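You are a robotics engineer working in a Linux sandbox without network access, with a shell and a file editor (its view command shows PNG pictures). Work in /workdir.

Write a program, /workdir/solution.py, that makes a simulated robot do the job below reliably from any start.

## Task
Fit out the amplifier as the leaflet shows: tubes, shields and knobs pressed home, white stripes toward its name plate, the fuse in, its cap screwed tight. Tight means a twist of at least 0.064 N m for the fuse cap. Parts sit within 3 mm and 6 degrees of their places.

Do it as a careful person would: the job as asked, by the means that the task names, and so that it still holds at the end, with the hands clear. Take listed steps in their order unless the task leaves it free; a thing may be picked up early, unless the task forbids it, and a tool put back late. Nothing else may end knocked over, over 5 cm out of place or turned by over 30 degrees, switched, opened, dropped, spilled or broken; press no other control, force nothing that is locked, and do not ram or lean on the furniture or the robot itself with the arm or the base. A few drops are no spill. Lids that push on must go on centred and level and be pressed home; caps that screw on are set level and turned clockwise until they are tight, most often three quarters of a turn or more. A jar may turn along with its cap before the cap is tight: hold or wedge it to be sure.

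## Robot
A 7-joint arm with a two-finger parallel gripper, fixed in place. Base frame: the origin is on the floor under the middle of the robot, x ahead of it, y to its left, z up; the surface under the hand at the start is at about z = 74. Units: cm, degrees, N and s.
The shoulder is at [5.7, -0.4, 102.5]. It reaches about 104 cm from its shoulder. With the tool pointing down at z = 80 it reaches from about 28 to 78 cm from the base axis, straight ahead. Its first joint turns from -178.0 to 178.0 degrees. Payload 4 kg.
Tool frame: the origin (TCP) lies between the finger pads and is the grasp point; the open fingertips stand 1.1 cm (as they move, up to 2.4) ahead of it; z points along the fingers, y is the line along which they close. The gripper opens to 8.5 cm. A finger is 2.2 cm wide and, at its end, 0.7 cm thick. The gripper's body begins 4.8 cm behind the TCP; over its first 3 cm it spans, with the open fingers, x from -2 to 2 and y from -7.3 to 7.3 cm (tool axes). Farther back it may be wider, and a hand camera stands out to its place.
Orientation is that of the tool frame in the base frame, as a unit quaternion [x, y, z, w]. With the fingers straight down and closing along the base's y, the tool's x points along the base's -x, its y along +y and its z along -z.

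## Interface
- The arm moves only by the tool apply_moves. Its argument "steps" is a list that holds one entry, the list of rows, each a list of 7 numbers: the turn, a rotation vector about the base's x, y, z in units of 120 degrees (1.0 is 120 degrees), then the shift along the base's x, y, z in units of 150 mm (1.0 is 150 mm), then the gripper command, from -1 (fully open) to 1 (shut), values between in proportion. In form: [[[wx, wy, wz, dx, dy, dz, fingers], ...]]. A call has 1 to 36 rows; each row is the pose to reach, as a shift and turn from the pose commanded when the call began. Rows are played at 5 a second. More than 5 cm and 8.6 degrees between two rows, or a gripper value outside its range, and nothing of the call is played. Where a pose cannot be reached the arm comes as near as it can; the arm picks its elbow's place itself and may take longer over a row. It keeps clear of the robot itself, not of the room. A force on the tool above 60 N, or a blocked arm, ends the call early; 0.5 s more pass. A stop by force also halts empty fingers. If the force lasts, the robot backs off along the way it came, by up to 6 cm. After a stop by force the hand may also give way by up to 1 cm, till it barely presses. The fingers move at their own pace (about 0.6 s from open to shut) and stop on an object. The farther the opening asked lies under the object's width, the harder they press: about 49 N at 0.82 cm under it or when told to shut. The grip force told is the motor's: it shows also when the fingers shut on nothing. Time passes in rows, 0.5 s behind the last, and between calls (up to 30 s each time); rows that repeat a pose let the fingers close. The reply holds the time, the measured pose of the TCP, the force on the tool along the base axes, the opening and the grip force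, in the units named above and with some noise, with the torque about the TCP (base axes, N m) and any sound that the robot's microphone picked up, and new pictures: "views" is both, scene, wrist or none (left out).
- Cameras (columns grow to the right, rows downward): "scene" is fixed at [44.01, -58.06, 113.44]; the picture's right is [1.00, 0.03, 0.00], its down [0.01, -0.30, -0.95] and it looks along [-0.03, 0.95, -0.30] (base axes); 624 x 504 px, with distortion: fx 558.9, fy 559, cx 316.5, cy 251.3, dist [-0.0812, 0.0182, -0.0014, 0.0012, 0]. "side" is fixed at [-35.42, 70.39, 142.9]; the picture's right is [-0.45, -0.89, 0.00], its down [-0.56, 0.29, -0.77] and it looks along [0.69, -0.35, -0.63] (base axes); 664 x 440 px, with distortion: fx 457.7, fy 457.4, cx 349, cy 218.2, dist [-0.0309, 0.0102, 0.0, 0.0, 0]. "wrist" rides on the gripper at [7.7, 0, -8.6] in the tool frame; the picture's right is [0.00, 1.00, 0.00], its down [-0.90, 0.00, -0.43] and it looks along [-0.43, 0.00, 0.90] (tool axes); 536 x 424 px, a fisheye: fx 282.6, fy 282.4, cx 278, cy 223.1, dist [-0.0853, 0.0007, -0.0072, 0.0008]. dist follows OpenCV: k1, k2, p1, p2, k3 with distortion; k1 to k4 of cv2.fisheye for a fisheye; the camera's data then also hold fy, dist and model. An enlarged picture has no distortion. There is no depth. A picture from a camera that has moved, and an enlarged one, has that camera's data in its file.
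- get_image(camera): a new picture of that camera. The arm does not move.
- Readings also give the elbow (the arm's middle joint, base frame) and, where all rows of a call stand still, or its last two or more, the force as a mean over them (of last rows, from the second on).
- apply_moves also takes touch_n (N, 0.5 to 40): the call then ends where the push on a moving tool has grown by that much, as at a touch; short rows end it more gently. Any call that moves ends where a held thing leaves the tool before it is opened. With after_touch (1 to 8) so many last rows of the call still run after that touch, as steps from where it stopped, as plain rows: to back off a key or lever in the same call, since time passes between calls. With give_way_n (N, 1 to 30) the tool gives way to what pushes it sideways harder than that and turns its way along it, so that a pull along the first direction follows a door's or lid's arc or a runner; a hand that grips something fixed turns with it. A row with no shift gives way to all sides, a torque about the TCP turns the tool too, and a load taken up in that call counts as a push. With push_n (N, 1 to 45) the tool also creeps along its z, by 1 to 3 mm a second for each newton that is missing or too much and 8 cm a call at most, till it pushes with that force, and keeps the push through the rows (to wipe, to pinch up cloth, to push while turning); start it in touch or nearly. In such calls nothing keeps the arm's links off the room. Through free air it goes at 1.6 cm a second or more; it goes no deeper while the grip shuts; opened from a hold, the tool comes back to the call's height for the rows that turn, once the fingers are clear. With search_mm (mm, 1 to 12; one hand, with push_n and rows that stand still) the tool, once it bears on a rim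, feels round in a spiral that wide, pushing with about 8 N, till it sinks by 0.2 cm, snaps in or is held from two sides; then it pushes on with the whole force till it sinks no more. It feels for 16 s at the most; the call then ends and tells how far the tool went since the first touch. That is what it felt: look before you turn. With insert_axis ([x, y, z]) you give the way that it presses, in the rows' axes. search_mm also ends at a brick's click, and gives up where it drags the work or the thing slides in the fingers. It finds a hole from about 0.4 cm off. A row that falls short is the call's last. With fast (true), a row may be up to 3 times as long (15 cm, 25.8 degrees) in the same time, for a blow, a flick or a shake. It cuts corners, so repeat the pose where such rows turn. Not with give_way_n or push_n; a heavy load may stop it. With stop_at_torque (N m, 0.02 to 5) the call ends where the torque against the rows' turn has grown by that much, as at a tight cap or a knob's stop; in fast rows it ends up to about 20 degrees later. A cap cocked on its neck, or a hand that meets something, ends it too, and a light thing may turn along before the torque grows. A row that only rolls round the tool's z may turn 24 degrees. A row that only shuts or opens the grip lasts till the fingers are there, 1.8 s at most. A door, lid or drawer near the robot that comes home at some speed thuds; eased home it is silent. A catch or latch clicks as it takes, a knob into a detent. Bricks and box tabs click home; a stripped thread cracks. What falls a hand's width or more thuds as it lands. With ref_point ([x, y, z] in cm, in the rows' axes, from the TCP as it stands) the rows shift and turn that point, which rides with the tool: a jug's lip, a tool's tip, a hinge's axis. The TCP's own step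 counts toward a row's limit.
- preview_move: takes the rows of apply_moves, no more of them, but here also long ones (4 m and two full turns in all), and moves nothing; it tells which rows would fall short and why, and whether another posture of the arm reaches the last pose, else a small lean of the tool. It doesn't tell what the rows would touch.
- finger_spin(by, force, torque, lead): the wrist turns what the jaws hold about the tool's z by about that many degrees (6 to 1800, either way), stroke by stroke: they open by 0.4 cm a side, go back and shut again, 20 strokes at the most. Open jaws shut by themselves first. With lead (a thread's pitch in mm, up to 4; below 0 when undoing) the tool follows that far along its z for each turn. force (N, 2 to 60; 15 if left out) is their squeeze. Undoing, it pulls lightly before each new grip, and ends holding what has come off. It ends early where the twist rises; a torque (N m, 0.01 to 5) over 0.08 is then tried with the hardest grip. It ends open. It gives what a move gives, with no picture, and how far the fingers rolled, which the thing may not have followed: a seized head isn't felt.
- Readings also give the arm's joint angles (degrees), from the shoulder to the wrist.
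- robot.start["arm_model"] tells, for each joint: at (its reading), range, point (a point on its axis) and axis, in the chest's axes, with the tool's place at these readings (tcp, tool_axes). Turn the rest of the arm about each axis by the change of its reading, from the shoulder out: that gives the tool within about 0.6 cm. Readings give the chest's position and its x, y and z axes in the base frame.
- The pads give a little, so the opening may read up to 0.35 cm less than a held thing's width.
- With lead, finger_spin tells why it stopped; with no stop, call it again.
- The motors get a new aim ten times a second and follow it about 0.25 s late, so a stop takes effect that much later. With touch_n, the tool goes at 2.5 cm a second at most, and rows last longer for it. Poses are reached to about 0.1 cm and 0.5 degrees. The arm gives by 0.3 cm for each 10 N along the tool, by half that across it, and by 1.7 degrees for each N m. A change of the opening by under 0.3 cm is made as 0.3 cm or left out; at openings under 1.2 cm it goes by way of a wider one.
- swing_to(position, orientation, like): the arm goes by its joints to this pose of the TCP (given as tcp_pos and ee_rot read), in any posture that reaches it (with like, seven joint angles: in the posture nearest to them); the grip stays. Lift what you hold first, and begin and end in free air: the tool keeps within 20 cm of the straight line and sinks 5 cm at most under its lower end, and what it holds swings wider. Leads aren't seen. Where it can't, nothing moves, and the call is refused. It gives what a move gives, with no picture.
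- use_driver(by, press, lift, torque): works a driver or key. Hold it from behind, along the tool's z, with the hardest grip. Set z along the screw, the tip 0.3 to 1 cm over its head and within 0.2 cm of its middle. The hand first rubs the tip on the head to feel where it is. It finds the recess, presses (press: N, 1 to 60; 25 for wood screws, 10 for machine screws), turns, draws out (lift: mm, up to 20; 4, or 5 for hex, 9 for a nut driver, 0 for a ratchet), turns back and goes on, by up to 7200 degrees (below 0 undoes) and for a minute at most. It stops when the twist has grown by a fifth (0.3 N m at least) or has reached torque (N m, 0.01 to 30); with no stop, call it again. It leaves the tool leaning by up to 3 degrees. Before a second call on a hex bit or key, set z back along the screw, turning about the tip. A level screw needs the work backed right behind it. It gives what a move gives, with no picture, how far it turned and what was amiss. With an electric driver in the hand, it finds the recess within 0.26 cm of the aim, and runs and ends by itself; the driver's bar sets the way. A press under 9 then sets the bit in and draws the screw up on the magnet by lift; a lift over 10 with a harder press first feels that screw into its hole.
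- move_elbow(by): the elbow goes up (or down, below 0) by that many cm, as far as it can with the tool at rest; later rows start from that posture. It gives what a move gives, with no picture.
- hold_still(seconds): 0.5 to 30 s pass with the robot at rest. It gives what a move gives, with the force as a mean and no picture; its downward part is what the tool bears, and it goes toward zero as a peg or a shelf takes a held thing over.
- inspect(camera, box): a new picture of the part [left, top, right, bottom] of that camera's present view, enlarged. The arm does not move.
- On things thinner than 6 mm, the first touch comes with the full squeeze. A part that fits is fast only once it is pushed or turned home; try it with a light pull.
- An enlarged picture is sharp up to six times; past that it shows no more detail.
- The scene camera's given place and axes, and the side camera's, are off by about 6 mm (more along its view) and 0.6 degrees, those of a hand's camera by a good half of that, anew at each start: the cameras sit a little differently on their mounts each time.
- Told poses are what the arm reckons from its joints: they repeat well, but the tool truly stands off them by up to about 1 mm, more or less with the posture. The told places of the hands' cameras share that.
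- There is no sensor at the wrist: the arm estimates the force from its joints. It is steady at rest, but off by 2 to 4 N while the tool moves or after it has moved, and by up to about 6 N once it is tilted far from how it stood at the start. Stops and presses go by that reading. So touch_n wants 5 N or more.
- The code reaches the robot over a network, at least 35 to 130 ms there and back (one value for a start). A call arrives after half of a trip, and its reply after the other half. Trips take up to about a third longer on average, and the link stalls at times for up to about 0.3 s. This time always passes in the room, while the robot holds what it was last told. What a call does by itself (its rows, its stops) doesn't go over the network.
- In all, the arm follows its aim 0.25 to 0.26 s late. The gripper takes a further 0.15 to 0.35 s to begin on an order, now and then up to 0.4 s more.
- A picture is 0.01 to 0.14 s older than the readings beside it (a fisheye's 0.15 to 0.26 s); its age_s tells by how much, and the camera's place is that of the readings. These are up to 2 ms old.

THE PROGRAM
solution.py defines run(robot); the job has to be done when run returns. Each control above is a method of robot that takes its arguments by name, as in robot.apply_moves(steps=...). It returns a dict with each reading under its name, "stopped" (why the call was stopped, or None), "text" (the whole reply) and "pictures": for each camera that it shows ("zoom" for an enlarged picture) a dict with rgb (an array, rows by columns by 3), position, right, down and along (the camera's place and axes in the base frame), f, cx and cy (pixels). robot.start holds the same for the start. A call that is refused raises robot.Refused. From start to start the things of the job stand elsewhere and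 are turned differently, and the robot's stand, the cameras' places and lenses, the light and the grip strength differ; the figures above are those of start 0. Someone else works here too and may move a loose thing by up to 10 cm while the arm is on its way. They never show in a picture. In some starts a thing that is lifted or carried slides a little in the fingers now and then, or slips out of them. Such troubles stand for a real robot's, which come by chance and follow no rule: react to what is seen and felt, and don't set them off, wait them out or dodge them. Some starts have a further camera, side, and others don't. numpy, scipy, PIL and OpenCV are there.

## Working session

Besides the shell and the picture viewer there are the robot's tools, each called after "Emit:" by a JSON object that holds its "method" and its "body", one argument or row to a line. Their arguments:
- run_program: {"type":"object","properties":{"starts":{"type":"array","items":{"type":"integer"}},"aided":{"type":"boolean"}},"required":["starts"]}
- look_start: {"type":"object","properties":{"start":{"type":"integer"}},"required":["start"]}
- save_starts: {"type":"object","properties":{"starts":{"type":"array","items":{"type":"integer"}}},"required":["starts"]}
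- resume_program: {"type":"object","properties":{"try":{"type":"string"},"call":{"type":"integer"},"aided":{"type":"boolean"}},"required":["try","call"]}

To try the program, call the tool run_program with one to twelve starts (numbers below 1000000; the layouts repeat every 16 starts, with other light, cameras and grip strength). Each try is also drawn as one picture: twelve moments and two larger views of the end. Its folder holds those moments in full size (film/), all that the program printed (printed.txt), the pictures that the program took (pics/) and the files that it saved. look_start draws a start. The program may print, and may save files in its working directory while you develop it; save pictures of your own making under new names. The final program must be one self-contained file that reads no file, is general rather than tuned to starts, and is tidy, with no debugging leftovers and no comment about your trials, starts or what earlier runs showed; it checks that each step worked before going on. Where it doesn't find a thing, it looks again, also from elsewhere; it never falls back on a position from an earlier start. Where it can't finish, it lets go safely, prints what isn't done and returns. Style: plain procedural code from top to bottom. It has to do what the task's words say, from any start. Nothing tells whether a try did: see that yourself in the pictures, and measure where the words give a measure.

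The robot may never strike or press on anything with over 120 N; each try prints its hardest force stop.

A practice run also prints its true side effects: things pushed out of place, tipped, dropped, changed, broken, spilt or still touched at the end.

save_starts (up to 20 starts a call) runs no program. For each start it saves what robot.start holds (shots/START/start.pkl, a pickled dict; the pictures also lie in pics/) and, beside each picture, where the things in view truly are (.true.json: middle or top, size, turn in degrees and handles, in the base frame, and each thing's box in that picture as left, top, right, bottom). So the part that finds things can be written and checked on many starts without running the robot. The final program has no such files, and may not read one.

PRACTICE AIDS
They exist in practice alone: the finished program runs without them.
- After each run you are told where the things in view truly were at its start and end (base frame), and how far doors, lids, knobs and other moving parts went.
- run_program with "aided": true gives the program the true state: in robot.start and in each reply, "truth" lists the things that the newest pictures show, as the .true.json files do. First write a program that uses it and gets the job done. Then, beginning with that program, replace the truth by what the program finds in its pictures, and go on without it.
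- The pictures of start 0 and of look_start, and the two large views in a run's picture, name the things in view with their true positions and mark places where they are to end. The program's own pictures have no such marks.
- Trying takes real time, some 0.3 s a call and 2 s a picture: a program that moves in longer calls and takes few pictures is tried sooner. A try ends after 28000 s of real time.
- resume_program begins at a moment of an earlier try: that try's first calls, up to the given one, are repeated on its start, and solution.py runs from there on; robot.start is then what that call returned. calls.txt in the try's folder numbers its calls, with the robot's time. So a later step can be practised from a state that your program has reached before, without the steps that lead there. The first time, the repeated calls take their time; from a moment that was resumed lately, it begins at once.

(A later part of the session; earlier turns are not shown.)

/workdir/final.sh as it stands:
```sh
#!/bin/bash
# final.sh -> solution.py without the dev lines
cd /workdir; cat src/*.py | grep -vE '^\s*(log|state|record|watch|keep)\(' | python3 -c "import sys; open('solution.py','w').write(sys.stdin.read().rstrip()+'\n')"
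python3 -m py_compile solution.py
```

```bash
cd /workdir && ./final.sh && awk 'length>120' solution.py; python3 tmp/unused.py; diff solution.py tmp/final_032.py; cp solution.py tmp/final_033.py; rm -rf tmp/src_033; cp -r src tmp/src_033; ls runs | tail -25; cat src/65_stripes.py
```

```text
unused top-level run
swing unused {None}
socket_edges unused {'eye'}
align_amplifier unused {'eye'}
find_polygon unused {'eye'}
['aim', 'amp', 'arm', 'at_rest', 'bystanders', 'camera_error', 'chest', 'heard', 'held', 'in_hand', 'lens', 'losses', 'lost_near', 'offsets', 'opening', 'parts', 'reading', 'refused', 'robot', 'shoulder', 'troubled', 'unexplored']
1392c1392
<     """The pose of a standing part set plumb, and spun to the two edges of the stripe on its top, if any."""
---
>     """The pose of a standing part set plumb, and spun to the middle line of the stripe on its top, if any."""
1396,1401c1396,1401
<     lines = grid(np.arange(-20, 20.1, 0.25), np.arange(-0.2, 0.201, 0.005))
<     flanks = shape.stripe.width * np.array([-0.6, -0.4, 0.4, 0.6])
<     probes = grid(flanks, np.linspace(-0.85, -0.2, 14), [shape.length])
<     seen = inverse(camera_pose(job, shot)) @ frame @ turn(EZ, lines[:, 0]) @ shift(lines[:, 1:] * EX)
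<     white = sample(shot.tone.min(axis=2), project(shot, place(seen, probes))).reshape(len(lines), 4, -1)
<     return frame @ turn(EZ, lines[np.argmax(white.sum(axis=2) @ [-1, 1, 1, -1]), 0])
---
>     across, along = np.linspace(-0.3, 0.3, 61), np.linspace(-0.88, -0.2, 25)
>     spots = place(inverse(camera_pose(job, shot)) @ frame, grid(across, along, [shape.length]))
>     white = sample(shot.rgb.min(axis=2), project(shot, spots)).reshape(len(across), -1)
>     weight = np.clip((white - white.min(axis=0)) / (np.ptp(white, axis=0) + 1) - 0.35, 1e-6, 0.3)
>     slope = np.polyfit(along, across @ weight / weight.sum(axis=0), 1)[0]
>     return frame @ turn(EZ, -np.degrees(np.arctan(slope)) if abs(slope) < 0.18 else 0)
030_start151
030_start153
030_start155
030_start156
030_start158
031_start208
031_start209
031_start210
031_start211
031_start212
031_start213
031_start214
031_start215
031_start216
031_start217
032_start218
032_start219
032_start220
032_start221
032_start222
032_start223
032_start226
032_start228
032_start229
032_start244
# ---------------------------------------------------------------- stripes

SPINS = np.arange(0, 360, 2)


def stripe_contrast(job, shot, shape, frame, screens):
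    """For each spin of the part: how much whiter the shot is on its stripe than beside it, and how well that shows."""
    stripe = shape.stripe
    lines = stripe.points + np.multiply.outer([-0.85, -0.25, 0.25, 0.85], stripe.width * EX)[:, None]
    points = place(turn(EZ, SPINS), lines.reshape(-1, 3)).reshape(-1, 3)
    normals = place(turn(EZ, SPINS), np.tile(stripe.normals, (4, 1))).reshape(-1, 3)
    seen = inverse(camera_pose(job, shot)) @ frame
    eye = inverse(seen)[:3, 3]
    weight = np.maximum(np.sum(normals * unit(eye - points), axis=1) - 0.2, 0)
    weight *= in_view(job, shot, place(frame, points), screens) & ~self_hidden(shape, points, eye)
    white = np.log(sample(shot.rgb.min(axis=2), project(shot, place(seen, points))) + 15)
    weight, white = weight.reshape(len(SPINS), 4, -1).min(axis=1), white.reshape(len(SPINS), 4, -1)
    contrast = white[:, 1:3].min(axis=1) - white[:, ::3].max(axis=1)
    return np.sum(weight * contrast, axis=1), weight.sum(axis=1)


def find_stripe(job, shots, part, screens):
    """Spins the part's pose to where the shots show its stripe, or else to the side that they don't show."""
    shape = SHAPES[part.kind]
    contrast, weight = np.sum([stripe_contrast(job, shot, shape, part.pose, screens) for shot in shots], axis=0)
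    contrast = ndimage.gaussian_filter1d(contrast / (weight + 0.5), 1, mode="wrap")
    hidden = -ndimage.gaussian_filter1d(weight, 20, mode="wrap")
    seen = contrast.max() > 0.3
    log(job, "stripe", np.round([contrast.max(), np.max(contrast[np.abs(wrapped(SPINS - SPINS[np.argmax(contrast)])) > 25]), weight[np.argmax(contrast)]], 2))
    part.shape = SimpleNamespace(**{**vars(shape), "stripe_seen": seen})
    part.pose = part.pose @ turn(EZ, SPINS[np.argmax(contrast if seen else hidden)])
    if seen:
        part.pose, _ = fit_part(job, shots, part.shape, part.pose, screens, [0.1, 0.08, 0.06], (0.1, 0.1, 0.1, 2, 2, 5))


def stood_straight(job, shot, shape, frame):
    """The pose of a standing part set plumb, and spun to the two edges of the stripe on its top, if any."""
    frame = shift(middle(shape, frame) - shape.length / 2 * EZ) @ turn(EZ, bearing(frame[:3, 0]))
    if not shape.stripe_seen or shape.stripe.normals[-1, 2] < 0.9:
        return frame
    lines = grid(np.arange(-20, 20.1, 0.25), np.arange(-0.2, 0.201, 0.005))
    flanks = shape.stripe.width * np.array([-0.6, -0.4, 0.4, 0.6])
    probes = grid(flanks, np.linspace(-0.85, -0.2, 14), [shape.length])
    seen = inverse(camera_pose(job, shot)) @ frame @ turn(EZ, lines[:, 0]) @ shift(lines[:, 1:] * EX)
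    white = sample(shot.tone.min(axis=2), project(shot, place(seen, probes))).reshape(len(lines), 4, -1)
    return frame @ turn(EZ, lines[np.argmax(white.sum(axis=2) @ [-1, 1, 1, -1]), 0])
```

```bash
cd /workdir && sed -n 1,520p solution.py
```

```text
"""Fits out the tube amplifier in the order of its leaflet.

The hand camera finds the amplifier and is calibrated on its sockets. Every part is found by fitting its
outline to pictures, stood upright first if it lies, taken from above, measured in the hand, pressed or
screwed home, and checked in place. Lengths are in cm, angles in degrees, poses are 4 x 4 matrices.
"""
from contextlib import contextmanager, suppress
from types import SimpleNamespace

import cv2
import numpy as np
from scipy import ndimage
from scipy.optimize import least_squares
from scipy.spatial.transform import Rotation


class Trouble(Exception):
    """A step did not work out; the message says how."""


# ---------------------------------------------------------------- geometry

EX, EY, EZ = np.eye(3)


def unit(v):
    v = np.asarray(v, float)
    return v / np.maximum(np.linalg.norm(v, axis=-1, keepdims=True), 1e-12)


def pose(rotation=np.eye(3), position=(0, 0, 0)):
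    """One 4 x 4 pose, or a stack of them."""
    rotation, position = np.asarray(rotation, float), np.asarray(position, float)
    result = np.zeros(np.broadcast_shapes(rotation.shape[:-2], position.shape[:-1]) + (4, 4))
    result[..., :3, :3], result[..., :3, 3], result[..., 3, 3] = rotation, position, 1
    return result


def shift(vector):
    return pose(position=vector)


def turn(axis, degrees=1.0):
    """The pose that turns about an axis through the origin."""
    vector = np.asarray(axis, float) * np.radians(degrees)[..., None]
    return pose(Rotation.from_rotvec(vector.reshape(-1, 3)).as_matrix().reshape(vector.shape + (3,)))


def inverse(frame):
    rotation = np.swapaxes(frame[..., :3, :3], -1, -2)
    return pose(rotation, -(rotation @ frame[..., :3, 3:])[..., 0])


def place(frame, points):
    """Points of a frame (or of each frame of a stack) in its parent's axes."""
    points = np.asarray(points, float)
    if points.ndim == 1:
        return frame[..., :3, :3] @ points + frame[..., :3, 3]
    return points @ np.swapaxes(frame[..., :3, :3], -1, -2) + frame[..., None, :3, 3]


def twist(step):
    """The pose for a small step: three shifts in cm, then three turns in degrees."""
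    return shift(step[:3]) @ turn(step[3:])


def turn_between(first, second):
    """The rotation vector in degrees that takes the first orientation to the second."""
    change = second[..., :3, :3] @ np.swapaxes(first[..., :3, :3], -1, -2)
    return Rotation.from_matrix(change.reshape(-1, 3, 3)).as_rotvec(degrees=True).reshape(change.shape[:-1])


def angle(first, second):
    return np.degrees(np.arccos(np.clip(np.sum(unit(first) * unit(second), axis=-1), -1, 1)))


def bearing(vector):
    return np.degrees(np.arctan2(vector[..., 1], vector[..., 0]))


def wrapped(degrees):
    return (degrees + 180) % 360 - 180


def ring(degrees):
    """Level unit vectors with these bearings."""
    radians = np.radians(degrees)
    return np.stack([np.cos(radians), np.sin(radians), np.zeros_like(radians)], axis=-1)


def grid(*ranges):
    """All combinations of the given values, one to a row."""
    return np.stack(np.meshgrid(*ranges, indexing="ij"), axis=-1).reshape(-1, len(ranges)).astype(float)


def distance(first, second):
    return np.linalg.norm(first[..., :3, 3] - second[..., :3, 3], axis=-1)


def between(first, second, step=3.0, step_degrees=6.0):
    """Poses along the straight way from the first pose (left out) to the second."""
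    rotation = turn_between(first, second)
    count = int(np.ceil(max(distance(first, second) / step, np.linalg.norm(rotation) / step_degrees, 1)))
    share = np.arange(1, count + 1)[:, None] / count
    return pose((turn(rotation * share) @ first)[:, :3, :3], first[:3, 3] + share * (second - first)[:3, 3])


# ---------------------------------------------------------------- the arm's joints

JOINT_MARGIN = np.array([10, 10, 10, 12, 12, 7, 14])
# For each joint, the range that it works well in and how many degrees beyond it cost one unit.
# Past the first joint's range, the upper arm has to dodge the mast on the robot's stand.
EASY_JOINTS = np.array([[-120, 100, 6], [-90, 90, 30], [-60, 60, 30], [30, 150, 15], [-70, 70, 40], [25, 100, 11],
                        [-130, 130, 30]])
FINGERS_DOWN = turn(EY, 180)


def arm_chain(job, joints):
    """For a stack of joint angles: the tool's poses, and each joint's point and axis."""
    model = job.arm
    frame = np.tile(job.chest, (len(joints), 1, 1))
    points, axes = [], []
    for index, (point, axis) in enumerate(zip(model["point"], unit(model["axis"]))):
        points.append(place(frame, point))
        axes.append(frame[:, :3, :3] @ axis)
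        frame = frame @ shift(point) @ turn(axis, joints[:, index] - model["at"][index]) @ shift(-point)
    return frame @ pose(model["tool_axes"].T, model["tcp"]), np.stack(points, 1), np.stack(axes, 1)


def solve_joints(job, targets, joints):
    """Joint angles near the given ones for each target pose, and whether they reach it well inside their ranges."""
    joints = np.array(np.broadcast_to(joints, (len(targets), 7)), float)
    ease = np.array([1, 1, 0.25, 1, 1, 1, 1])
    for _ in range(16):
        tools, points, axes = arm_chain(job, joints)
        error = np.hstack([(targets - tools)[:, :3, 3] / 30, np.radians(turn_between(tools, targets))])
        jacobian = np.concatenate([np.cross(axes, tools[:, None, :3, 3] - points) / 30, axes], axis=2) * ease[:, None]
        normal = np.swapaxes(jacobian, 1, 2) @ jacobian + 0.002 * np.eye(6)
        step = np.degrees(jacobian @ np.linalg.solve(normal, error[..., None]))[..., 0] * ease
        joints = wrapped(joints + step * np.minimum(1, 35 / (np.abs(step).max(axis=1, keepdims=True) + 1e-9)))
    low, high = job.arm["range"].T
    inside = np.all((joints > low + JOINT_MARGIN) & (joints < high - JOINT_MARGIN), axis=1)
    return joints, inside & (np.abs(error).max(axis=1) < 0.004)


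def postures(job, targets):
    """Elbow-up joint angles for each target pose, and a cost that is infinite out of reach."""
    wrists = place(targets, [0, 0, -31]) - job.shoulder
    joints = np.tile([0.0, 35, 0, 80, 0, 65, 0], (len(targets), 1))
    joints[:, 0] = bearing(wrists)
    tools = arm_chain(job, joints)[0]
    joints[:, 6] = -np.sum(turn_between(tools, targets) * tools[:, :3, 2], axis=1)
    joints, reached = solve_joints(job, targets, joints)
    low, high, slack = EASY_JOINTS.T
    strain = np.sum(np.abs(joints - np.clip(joints, low, high)) / slack, axis=1)
    return joints, np.where(reached & (joints[:, 5] > 8) & (joints[:, 0] < 116), strain, np.inf)


# ---------------------------------------------------------------- the things and their sizes

# The amplifier's frame lies on the floor under the middle of the chassis; the name plate faces its -y.
TABLE_TOP, BOARD_TOP, BLOCK_TOP, RACK_TOP, CHASSIS_TOP = 74.0, 75.2, 76.4, 76.6, 80.2
SURFACES = [((-200, 200), (-200, 200), TABLE_TOP), ((-36, 36), (-14, 14), BOARD_TOP), ((30, 33), (-9, -6), BLOCK_TOP),
            ((-34.5, -22), (-11, 11), RACK_TOP), ((-17, 17), (-10, 10), CHASSIS_TOP)]
FURNITURE = [((-200, -54.5), (-200, -19.8), 89.5), ((-200, -60), (-8, 80), 112)]  # the cabinet and plant by the table
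BIG_SOCKETS = [(x, 5.5, 81.4) for x in (-5.2, 0.0, 5.2)]
SMALL_SOCKETS = [(x, -1.8, 81.1) for x in (-5.5, 0.0, 5.5)]
FUSE_HOLDER = (-12.45, -5.0, 82.0)
SHAFTS = [(7.0, -7.2, 81.75), (13.5, -7.2, 81.75)]
BIG_HOLES = [(-31.5, y, RACK_TOP) for y in (-7.5, 0.0, 7.5)]
SMALL_HOLES = [(-24.5, y, RACK_TOP) for y in (-7.5, 0.0, 7.5)]
FUSE_HOLES = [(31.5, -7.5, BLOCK_TOP)]
LEAFLET_FACE = np.array([[-21, 0, 74.4], [21, 0, 74.4], [21, 15, 100.4], [-21, 15, 100.4]])
BASKET_RIM = np.array([[-12.4, -15.4, 83], [12.4, -15.4, 83], [12.4, 15.4, 83], [-12.4, 15.4, 83]])


def round_shape(hull, rims, sides=None, opaque=None, paint=(), stripe=None, lie=90, **more):
    """A thing that is round about its z axis, made of pieces (foot, head, radius at foot, radius at head).

    hull: the room it takes; rims: the circles (height, radius) that it shows; sides: the pieces whose sides
    show; opaque: the pieces that hide others; paint: pieces with their colour; lie: its tilt when it lies.
    """
    sides = sides or hull
    return SimpleNamespace(hull=hull, rims=np.array(rims), sides=sides, opaque=np.array(opaque or sides), paint=paint,
                           length=hull[-1][1], radius=max(max(piece[2:]) for piece in hull), stripe=stripe,
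                           stripe_seen=False, lie=lie, **more)


def stripe_along(corners, width):
    """A stripe on a part's -y side through these corners (radius, height): its points, directions and normals."""
    corners = np.array([[0, -radius, height] for radius, height in corners])
    points = np.vstack([np.linspace(start, end, 13)[2:-2] for start, end in zip(corners, corners[1:])])
    directions = np.repeat(unit(np.diff(corners, axis=0)), 9, axis=0)
    return SimpleNamespace(points=points, directions=directions, normals=np.cross(EX, directions), width=width)


def big_tube(length, upper_disc, shoulder, crown, colour):
    base, cone = (1.0, 2.98, 1.58, 1.58), (shoulder, crown, 1.57, 1.13)
    return round_shape(
        hull=[(0, 1.0, 0.98, 0.98), (1.0, shoulder + 0.3, 1.6, 1.6), (shoulder + 0.3, length, 1.3, 1.3)],
        rims=[(1.0, 1.58), (2.98, 1.58), (3.73, 1.355), (upper_disc, 1.355), (crown - 0.07, 1.1)],
        sides=[base, (3.5, shoulder, 1.58, 1.58), cone],
        opaque=[(0, 1.0, 0.9, 0.9), base, (3.65, 3.73, 1.35, 1.35), (3.73, upper_disc, 0.7, 0.7),
                (upper_disc - 0.08, upper_disc, 1.35, 1.35), (shoulder - 0.1, crown - 0.07, 1.45, 1.1)],
        paint=[(base, colour)], width=3.16, grip=(1.0, shoulder), holes=BIG_HOLES, sink=1.0, seat=80.4,
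        stripe=stripe_along([(1.62, 1.1), (1.62, 2.88)], 0.4))


# A part's origin is the middle of its foot, and its stripe faces its -y. grip: between which
# heights it may be held; holes: where it can stand, sink: how deep; seat: its foot's height when it is home.
SHAPES = {
    "rectifier": big_tube(8.1, 6.8, 7.08, 7.82, "red"),
    "power tube": big_tube(9.9, 7.59, 8.42, 9.52, "black"),
    "small tube": round_shape(
        hull=[(0, 0.7, 0.65, 0.65), (0.7, 5.6, 1.05, 1.05)],
        rims=[(0.7, 1.05), (1.1, 1.05), (1.85, 0.89), (4.0, 0.89), (4.68, 0.9), (5.36, 0.72)],
        sides=[(0.7, 4.68, 1.05, 1.05), (4.68, 5.36, 0.9, 0.72)],
        opaque=[(0, 0.7, 0.6, 0.6), (0.7, 1.1, 1.05, 1.05), (1.77, 1.85, 0.89, 0.89), (1.85, 4.0, 0.5, 0.5),
                (3.92, 4.0, 0.89, 0.89), (4.68, 5.36, 0.9, 0.72)],
        width=2.1, grip=(1.4, 4.7), holes=SMALL_HOLES, sink=0.7, seat=80.4),
    "shield": round_shape(
        hull=[(0, 6.4, 1.44, 1.44)], rims=[(0, 1.3), (0, 1.44), (1.1, 1.47), (6.4, 1.44), (6.4, 0.49)],
        paint=[((0, 6.4, 1.44, 1.44), "metal")], width=2.88, grip=(1.3, 6.4), holes=[], sink=0.0, seat=80.2),
    "fuse": round_shape(
        hull=[(0, 3.2, 0.315, 0.315)], rims=[(height, 0.315) for height in (0, 0.62, 2.58, 3.2)],
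        sides=[(0, 3.2, 0.305, 0.305), (0.62, 2.58, 0.04, 0.04)],
        opaque=[(0, 0.62, 0.31, 0.31), (2.58, 3.2, 0.31, 0.31)],
        width=0.63, grip=(0.0, 3.2), holes=FUSE_HOLES, sink=1.2, seat=80.2),
    "fuse cap": round_shape(
        hull=[(0, 1.15, 1.15, 1.15), (1.15, 3.0, 1.19, 1.19)], rims=[(0, 0.81), (0, 1.15), (2.96, 1.14), (3.0, 0.825)],
        opaque=[(0, 2.96, 1.15, 1.15)],
        paint=[((0, 3.0, 1.15, 1.15), "black"), ((3.0, 3.01, 0.8, 0.0), "yellow"), ((-0.01, 0, 0.0, 1.1), "black")],
        width=2.36, grip=(0.2, 3.0), holes=[], sink=0.0, seat=80.8),
    "knob": round_shape(
        hull=[(0, 0.42, 1.24, 1.24), (0.42, 1.83, 1.06, 1.05)], rims=[(0, 0.33), (0, 1.24), (0.42, 1.24), (1.83, 1.03)],
        paint=[((0.42, 1.83, 1.06, 1.05), "black"), ((1.83, 1.84, 1.0, 0.1), "black"), ((-0.01, 0, 0.1, 1.2), "black")],
        width=2.12, grip=(0.5, 1.8), holes=[], sink=0.0, seat=80.5, lie=100,
        stripe=stripe_along([(1.09, 0.42), (1.09, 1.86), (0.08, 1.86)], 0.24)),
}

# Fittings have their origin at their top.
BIG_SOCKET = round_shape(hull=[(-1.2, 0, 1.653, 1.653)], rims=[(0, 1.653), (0, 1.06)])
SMALL_SOCKET = round_shape(hull=[(-0.9, 0, 1.223, 1.223)], rims=[(0, 1.223), (0, 0.73)])
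HOLDER = round_shape(hull=[(-1.8, -1.45, 1.1, 1.1), (-1.45, 0, 0.68, 0.68)],
                     rims=[(-1.8, 1.1), (-1.45, 1.1), (0, 0.68), (0, 0.46)])
SHAFT = round_shape(hull=[(-1.55, -1.35, 0.6, 0.6), (-1.35, 0, 0.3, 0.3)], rims=[(-1.35, 0.295)],
                    sides=[(-1.35, -0.25, 0.295, 0.295)])
FITTINGS = ([(BIG_SOCKET, spot) for spot in BIG_SOCKETS] + [(SMALL_SOCKET, spot) for spot in SMALL_SOCKETS]
            + [(HOLDER, FUSE_HOLDER)] + [(SHAFT, spot) for spot in SHAFTS])

# The leaflet's steps: the kind of part and the fitting that it goes to.
STEPS = ([("rectifier", FITTINGS[0])] + [("power tube", fitting) for fitting in FITTINGS[1:3]]
         + [(kind, fitting) for kind in ("small tube", "shield") for fitting in FITTINGS[3:6]]
         + [("fuse", FITTINGS[6]), ("fuse cap", FITTINGS[6])] + [("knob", fitting) for fitting in FITTINGS[7:]])
CAP_TRAVEL, CAP_PITCH, CAP_TORQUE = 0.45, 1.5, 0.15  # cm of thread, mm a turn, N m
DOWN = 0.48  # a part that stands higher than this over its seat is stuck on a rim
WORK_AREA = ((-53.5, -20.5), (54.0, 25.0))
CLEAR_MATCH, SURE_MATCH, FAINT_MATCH = 0.5, 0.38, 0.25

# The hand camera's place on the tool, as its readings give it.
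CAMERA_MOUNT = pose(np.array([[0, 1, 0], [-0.9026, 0, -0.4305], [-0.4305, 0, 0.9026]]).T, (7.7, 0, -8.63))
FULL_OPENING = 8.5


# ---------------------------------------------------------------- obstacles

def box(frame, *spans):
    """An obstacle (pose of its middle, half sizes, whether it is round) from its spans along x, y and z."""
    low, high = np.sort(np.array(spans, float)).T
    return frame @ shift((low + high) / 2), (high - low) / 2, False


def drum(frame, radius, heights):
    return box(frame, (-radius, radius), (-radius, radius), heights)[:2] + (True,)


def hull_drums(shape, frame):
    return [drum(frame, max(lower, upper), (foot, head)) for foot, head, lower, upper in shape.hull]


def fixed_things(job):
    found = [box(job.amp, xs, ys, (0, top)) for xs, ys, top in SURFACES + FURNITURE] + job.bystanders
    for side in (-1, 1):
        found.append(box(job.amp, (9.3 * side, 16.1 * side), (3.7, 7.7), (CHASSIS_TOP, 87.2)))
        found.append(box(job.amp, (9.8 * side, 15.6 * side), (2.2, 9.2), (CHASSIS_TOP, 86.8)))
    for shape, spot in FITTINGS:
        found += hull_drums(shape, job.amp @ shift(spot))
    return found


def obstacles(job, without=()):
    """All that is known to be in the room, apart from the given parts and the one in the hand."""
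    column = [drum(shift(place(job.chest, job.arm["point"][0]) * [1, 1, 0]), 9.0, (0, 110))]
    found = column if job.amp is None else column + fixed_things(job)
    for part in job.parts:
        if part is not job.held and not any(part is other for other in without):
            found += hull_drums(part.shape, part.pose)
    return found


def clearance(things, points, margins=0.0, cap=3.0):
    """For each row of points (rows x points x 3), the least room left between its points and the things."""
    flat = points.reshape(-1, 3).astype(np.float32)
    margins = np.broadcast_to(margins, points.shape[:-1]).ravel()
    room = np.full(len(flat), cap, np.float32)
    for frame, half, is_round in things:
        extent = np.abs(frame[:3, :3]) @ half + cap
        near = np.flatnonzero(flat[:, 2] - margins < frame[2, 3] + extent[2])
        for axis in (0, 1):
            near = near[np.abs(flat[near, axis] - frame[axis, 3]) - margins[near] < extent[axis]]
        local = np.abs(place(inverse(frame), flat[near]))
        if is_round:
            local, half = np.column_stack([np.hypot(local[:, 0], local[:, 1]), local[:, 2]]), half[1:]
        beyond = local - half
        gap = np.linalg.norm(np.maximum(beyond, 0), axis=1) + np.minimum(beyond.max(axis=1), 0)
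        room[near] = np.minimum(room[near], gap - margins[near])
    return room.reshape(points.shape[:-1]).min(axis=-1)


def ray_spans(things, starts, rays, shrink=0.0):
    """Where each ray enters and leaves each thing, in lengths of the ray (things x rays); a miss leaves first."""
    frames = inverse(np.array([thing[0] for thing in things]))
    half = np.array([thing[1] for thing in things])[:, None] - shrink
    is_round = np.array([thing[2] for thing in things])
    starts = place(frames, np.broadcast_to(starts, rays.shape))
    rays = rays @ np.swapaxes(frames[:, :3, :3], 1, 2) + 1e-9
    midway, reach = -starts / rays, half / np.abs(rays)
    flat_starts, flat_rays = starts[is_round, :, :2], rays[is_round, :, :2]
    pace = np.sum(flat_rays ** 2, axis=-1)
    closest = -np.sum(flat_starts * flat_rays, axis=-1) / pace
    inside = (half[is_round, :, 0] ** 2 - np.sum((flat_starts + closest[..., None] * flat_rays) ** 2, axis=-1)) / pace
    midway[is_round, :, :2] = closest[..., None]
    reach[is_round, :, :2] = (np.sign(inside) * np.sqrt(np.abs(inside)))[..., None]
    return (midway - reach).max(axis=-1), (midway + reach).min(axis=-1)


def out_of_sight(things, points, eye):
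    hidden = []
    for batch in np.array_split(points, len(points) // 2000 + 1):
        enter, leave = ray_spans(things, batch, eye - batch, shrink=0.06)
        hidden.append(np.any((enter < leave) & (leave > 0) & (enter < 1), axis=0))
    return np.concatenate(hidden)


def surface_height(job, points):
    """The height of the surface under each point."""
    x, y, _ = np.moveaxis(place(inverse(job.amp), points), -1, 0)
    height = np.zeros(x.shape)
    for (left, right), (front, back), top in SURFACES:
        height[(x > left) & (x < right) & (y > front) & (y < back)] = top
    return height


def fingertip_reach(opening):
    """How far the fingertips stand ahead of the TCP at this opening."""
    return np.sqrt(5.75 ** 2 - (opening / 2 - 0.57) ** 2) - 3.3


def hand_boxes(opening, tool=np.eye(4)):
    """The fingers from their tips back (four boxes each), then the palm and what is mounted on the hand."""
    tip, inner = fingertip_reach(opening), opening / 2
    found = []
    for width, outer, heights in ((1.1, inner + 0.75, (tip - 0.8, tip)),
                                  (1.1, inner + 1.35, (tip - 4.2, tip - 0.7)),
                                  (1.5, inner + 3.2, (tip - 5.6, tip - 4.1)),
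                                  (1.95, inner / 2 + 5.3, (-8.6, tip - 5.6))):
        found += [box(tool, (-width, width), (side * inner, side * outer), heights) for side in (-1, 1)]
    return found + [box(tool, (-2, 2), (-2, 2), (-9, -4.8)), box(tool, (-5.3, -3), (-1.7, 1.7), (-11.8, -8.1)),
                    box(tool, (6.5, 9.8), (-1.3, 1.3), (-14.1, -8.3)), box(tool, (3, 7.8), (-4.5, 4.5), (-16.4, -14.1))]


def fingertips(opening):
    """Points on the edges of the fingers' ends in the tool's frame."""
    lattice = grid([-1, 0, 1], [-1, 1], [-1, 1])
    return np.vstack([place(frame, lattice * half) for frame, half, _ in hand_boxes(opening)[:2]])


def hand_points(opening):
    """Points all over the hand and wrist in the tool's frame, and the room that each needs."""
    points, margins = [], []
    fineness = [(0.56, 0.0)] * 2 + [(0.85, 0.1)] * 2 + [(1.5, 0.35)] * 5 + [(1.7, 0.7)] * 3
    for (frame, half, _), (spacing, margin) in zip(hand_boxes(opening), fineness):
        lattice = grid(*[np.linspace(-1, 1, int(np.ceil(2 * size / spacing)) + 1) for size in half])
        lattice = lattice[np.abs(lattice).max(axis=1) == 1]
        points.append(place(frame, lattice * half))
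        margins.append(np.full(len(lattice), margin))
    points.append(np.outer([-11.5, -14, -17, -20, -24, -28, -31], EZ))
    margins.append([4.6, 4.6, 4.8, 5.0, 5.5, 6.0, 7.0])
    return np.vstack(points), np.concatenate(margins)


def hull_points(shape):
    """Points all over a part, in its own frame."""
    return np.vstack([ring(np.arange(0, 360, 30)) * max(lower, upper) + height * EZ
                      for foot, head, lower, upper in shape.hull
                      for height in np.linspace(foot, head, int(head - foot) + 2)])


def hand_clearance(job, tools, opening, things):
    """The room round the hand, with the part that it holds, at each of the tool's poses."""
    points, margins = hand_points(opening)
    if job.held:
        carried = place(job.in_hand, hull_points(job.held.shape))
        points, margins = np.vstack([points, carried]), np.concatenate([margins, np.zeros(len(carried))])
    return clearance(things + job.unexplored, place(tools, points), margins)


# ---------------------------------------------------------------- moving

def tool_pose(job):
    return pose(Rotation.from_quat(job.reading["ee_rot"]).as_matrix(), job.reading["tcp_pos"])


@contextmanager
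def attempt(job):
    """Lets the work go on after a step that fails, and keeps in mind whether it did."""
    try:
        yield
        job.troubled = False
    except (Trouble, job.robot.Refused) as trouble:
        print(f"Setback: {trouble}.")
        job.troubled = True


def lose(job, part, point, message):
    """Strikes the part from the list, to be sought again round the point."""
    job.parts = [other for other in job.parts if other is not part]
    job.losses.append((part.kind, point))
    job.held, job.lost_near = None, point
    raise Trouble(message)


def note(job, reading, aim=None):
    """Keeps a reading, its sounds, and the arm's aim: where it stands, unless it got to the given one."""
    job.reading, job.at_rest = reading, False
    job.heard += "".join(line for line in reading["text"].splitlines() if line.startswith("heard"))
    tool = tool_pose(job)
    arrived = (aim is not None and not reading["stopped"] and distance(aim, tool) < 0.25
               and np.linalg.norm(turn_between(aim, tool)) < 1.2)
    job.aim = aim if arrived else tool
    if job.held and reading["finger_gap"] < 0.4 * job.held.shape.width:
        lose(job, job.held, tool[:3, 3], f"the {job.held.kind} slipped out of the fingers")
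    return arrived


def rest(job):
    """Lets the arm come to rest, if it has just moved."""
    if not job.at_rest:
        note(job, job.robot.hold_still(seconds=0.6), job.aim)
        job.aim, job.at_rest = job.aim if distance(job.aim, tool_pose(job)) < 0.13 else tool_pose(job), True


def play(job, poses, opening=None, **options):
    """Moves the tool through the poses, one to a row; tells whether it got to the last."""
    job.opening = job.opening if opening is None else opening
    fingers = float(np.clip(1 - 2 * job.opening / FULL_OPENING, -1, 1))
    while len(poses):
        count = min(36, int(np.argmax(np.append(np.linalg.norm(turn_between(job.aim, poses), axis=1) > 110, True))))
        now, poses = poses[:count], poses[count:]
        turns, shifts = turn_between(job.aim, now) / 120, (now - job.aim)[:, :3, 3] / 15
        rows = np.column_stack([turns, shifts, np.full(count, fingers)])
        reading = job.robot.apply_moves(steps=[rows.tolist()], views="none", **options)
        if not note(job, reading, now[-1]):
            return False
    return True


def glide(job, *targets, step=3.5, **options):
    """Moves the tool along straight lines through the targets."""
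    corners = [job.aim, *targets]
    return play(job, np.concatenate([between(first, second, step, 2.2 * step)
                                     for first, second in zip(corners, corners[1:])]), **options)


def set_fingers(job, opening):
    if opening != job.opening:
        play(job, job.aim[None], opening)


def push(job, force, rows, **options):
    """Pushes straight down with this force for so many rows."""
    play(job, np.array([job.aim] * rows), push_n=force, insert_axis=[0, 0, -1], **options)
    job.aim = tool_pose(job)


def swing(job, target, joints, splits=3):
    """Goes to the target by the arm's joints, in two halves if the whole is refused; tells whether it got there."""
    quaternion = Rotation.from_matrix(target[:3, :3]).as_quat()
    try:
        return note(job, job.robot.swing_to(position=target[:3, 3].tolist(), orientation=quaternion.tolist(),
                                            like=joints.tolist()), target)
    except job.robot.Refused:
        start = np.array(job.reading["joint angles"])
        if np.abs(joints - start).max() < 30:
            return glide(job, target)
        halfway = (start + joints) / 2
        return (splits > 0 and swing(job, arm_chain(job, halfway[None])[0][0], halfway, splits - 1)
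                and swing(job, target, joints, splits - 1))


def raised(job, tool, joints, height):
    """The pose that much higher, drawn toward the robot as far as its reach needs, with its joint angles."""
    inward = unit((job.shoulder - tool[:3, 3]) * [1, 1, 0])
    poses = shift(height * (EZ + np.outer([0, 0.3, 0.6, 1.0], inward))) @ tool
    solved, reached = solve_joints(job, poses, joints)
    return (poses[np.argmax(reached)], solved[np.argmax(reached)]) if reached.any() else (tool, joints)


def plan_way(job, target, joints):
    """The lowest way to the target with room all along it: straight up, across, and straight down.

    Returns the two upper corners and the joint angles to swing to between them (None: go straight), or None.
    """
    things, opening = obstacles(job), job.reading["finger_gap"]
    strays = [box(np.eye(4), (-200, 200), (-200, 200), (0, BOARD_TOP + 2.6))] if distance(job.aim, target) > 4 else []
    start = np.array(job.reading["joint angles"])
    ends = hand_clearance(job, np.array([job.aim, target]), opening, things)
    best = (-np.inf, None)
    for level in sorted({min(job.aim[2, 3], target[2, 3]), max(job.aim[2, 3], target[2, 3]), *range(84, 116, 4)}):
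        if level < min(job.aim[2, 3], target[2, 3]):
```

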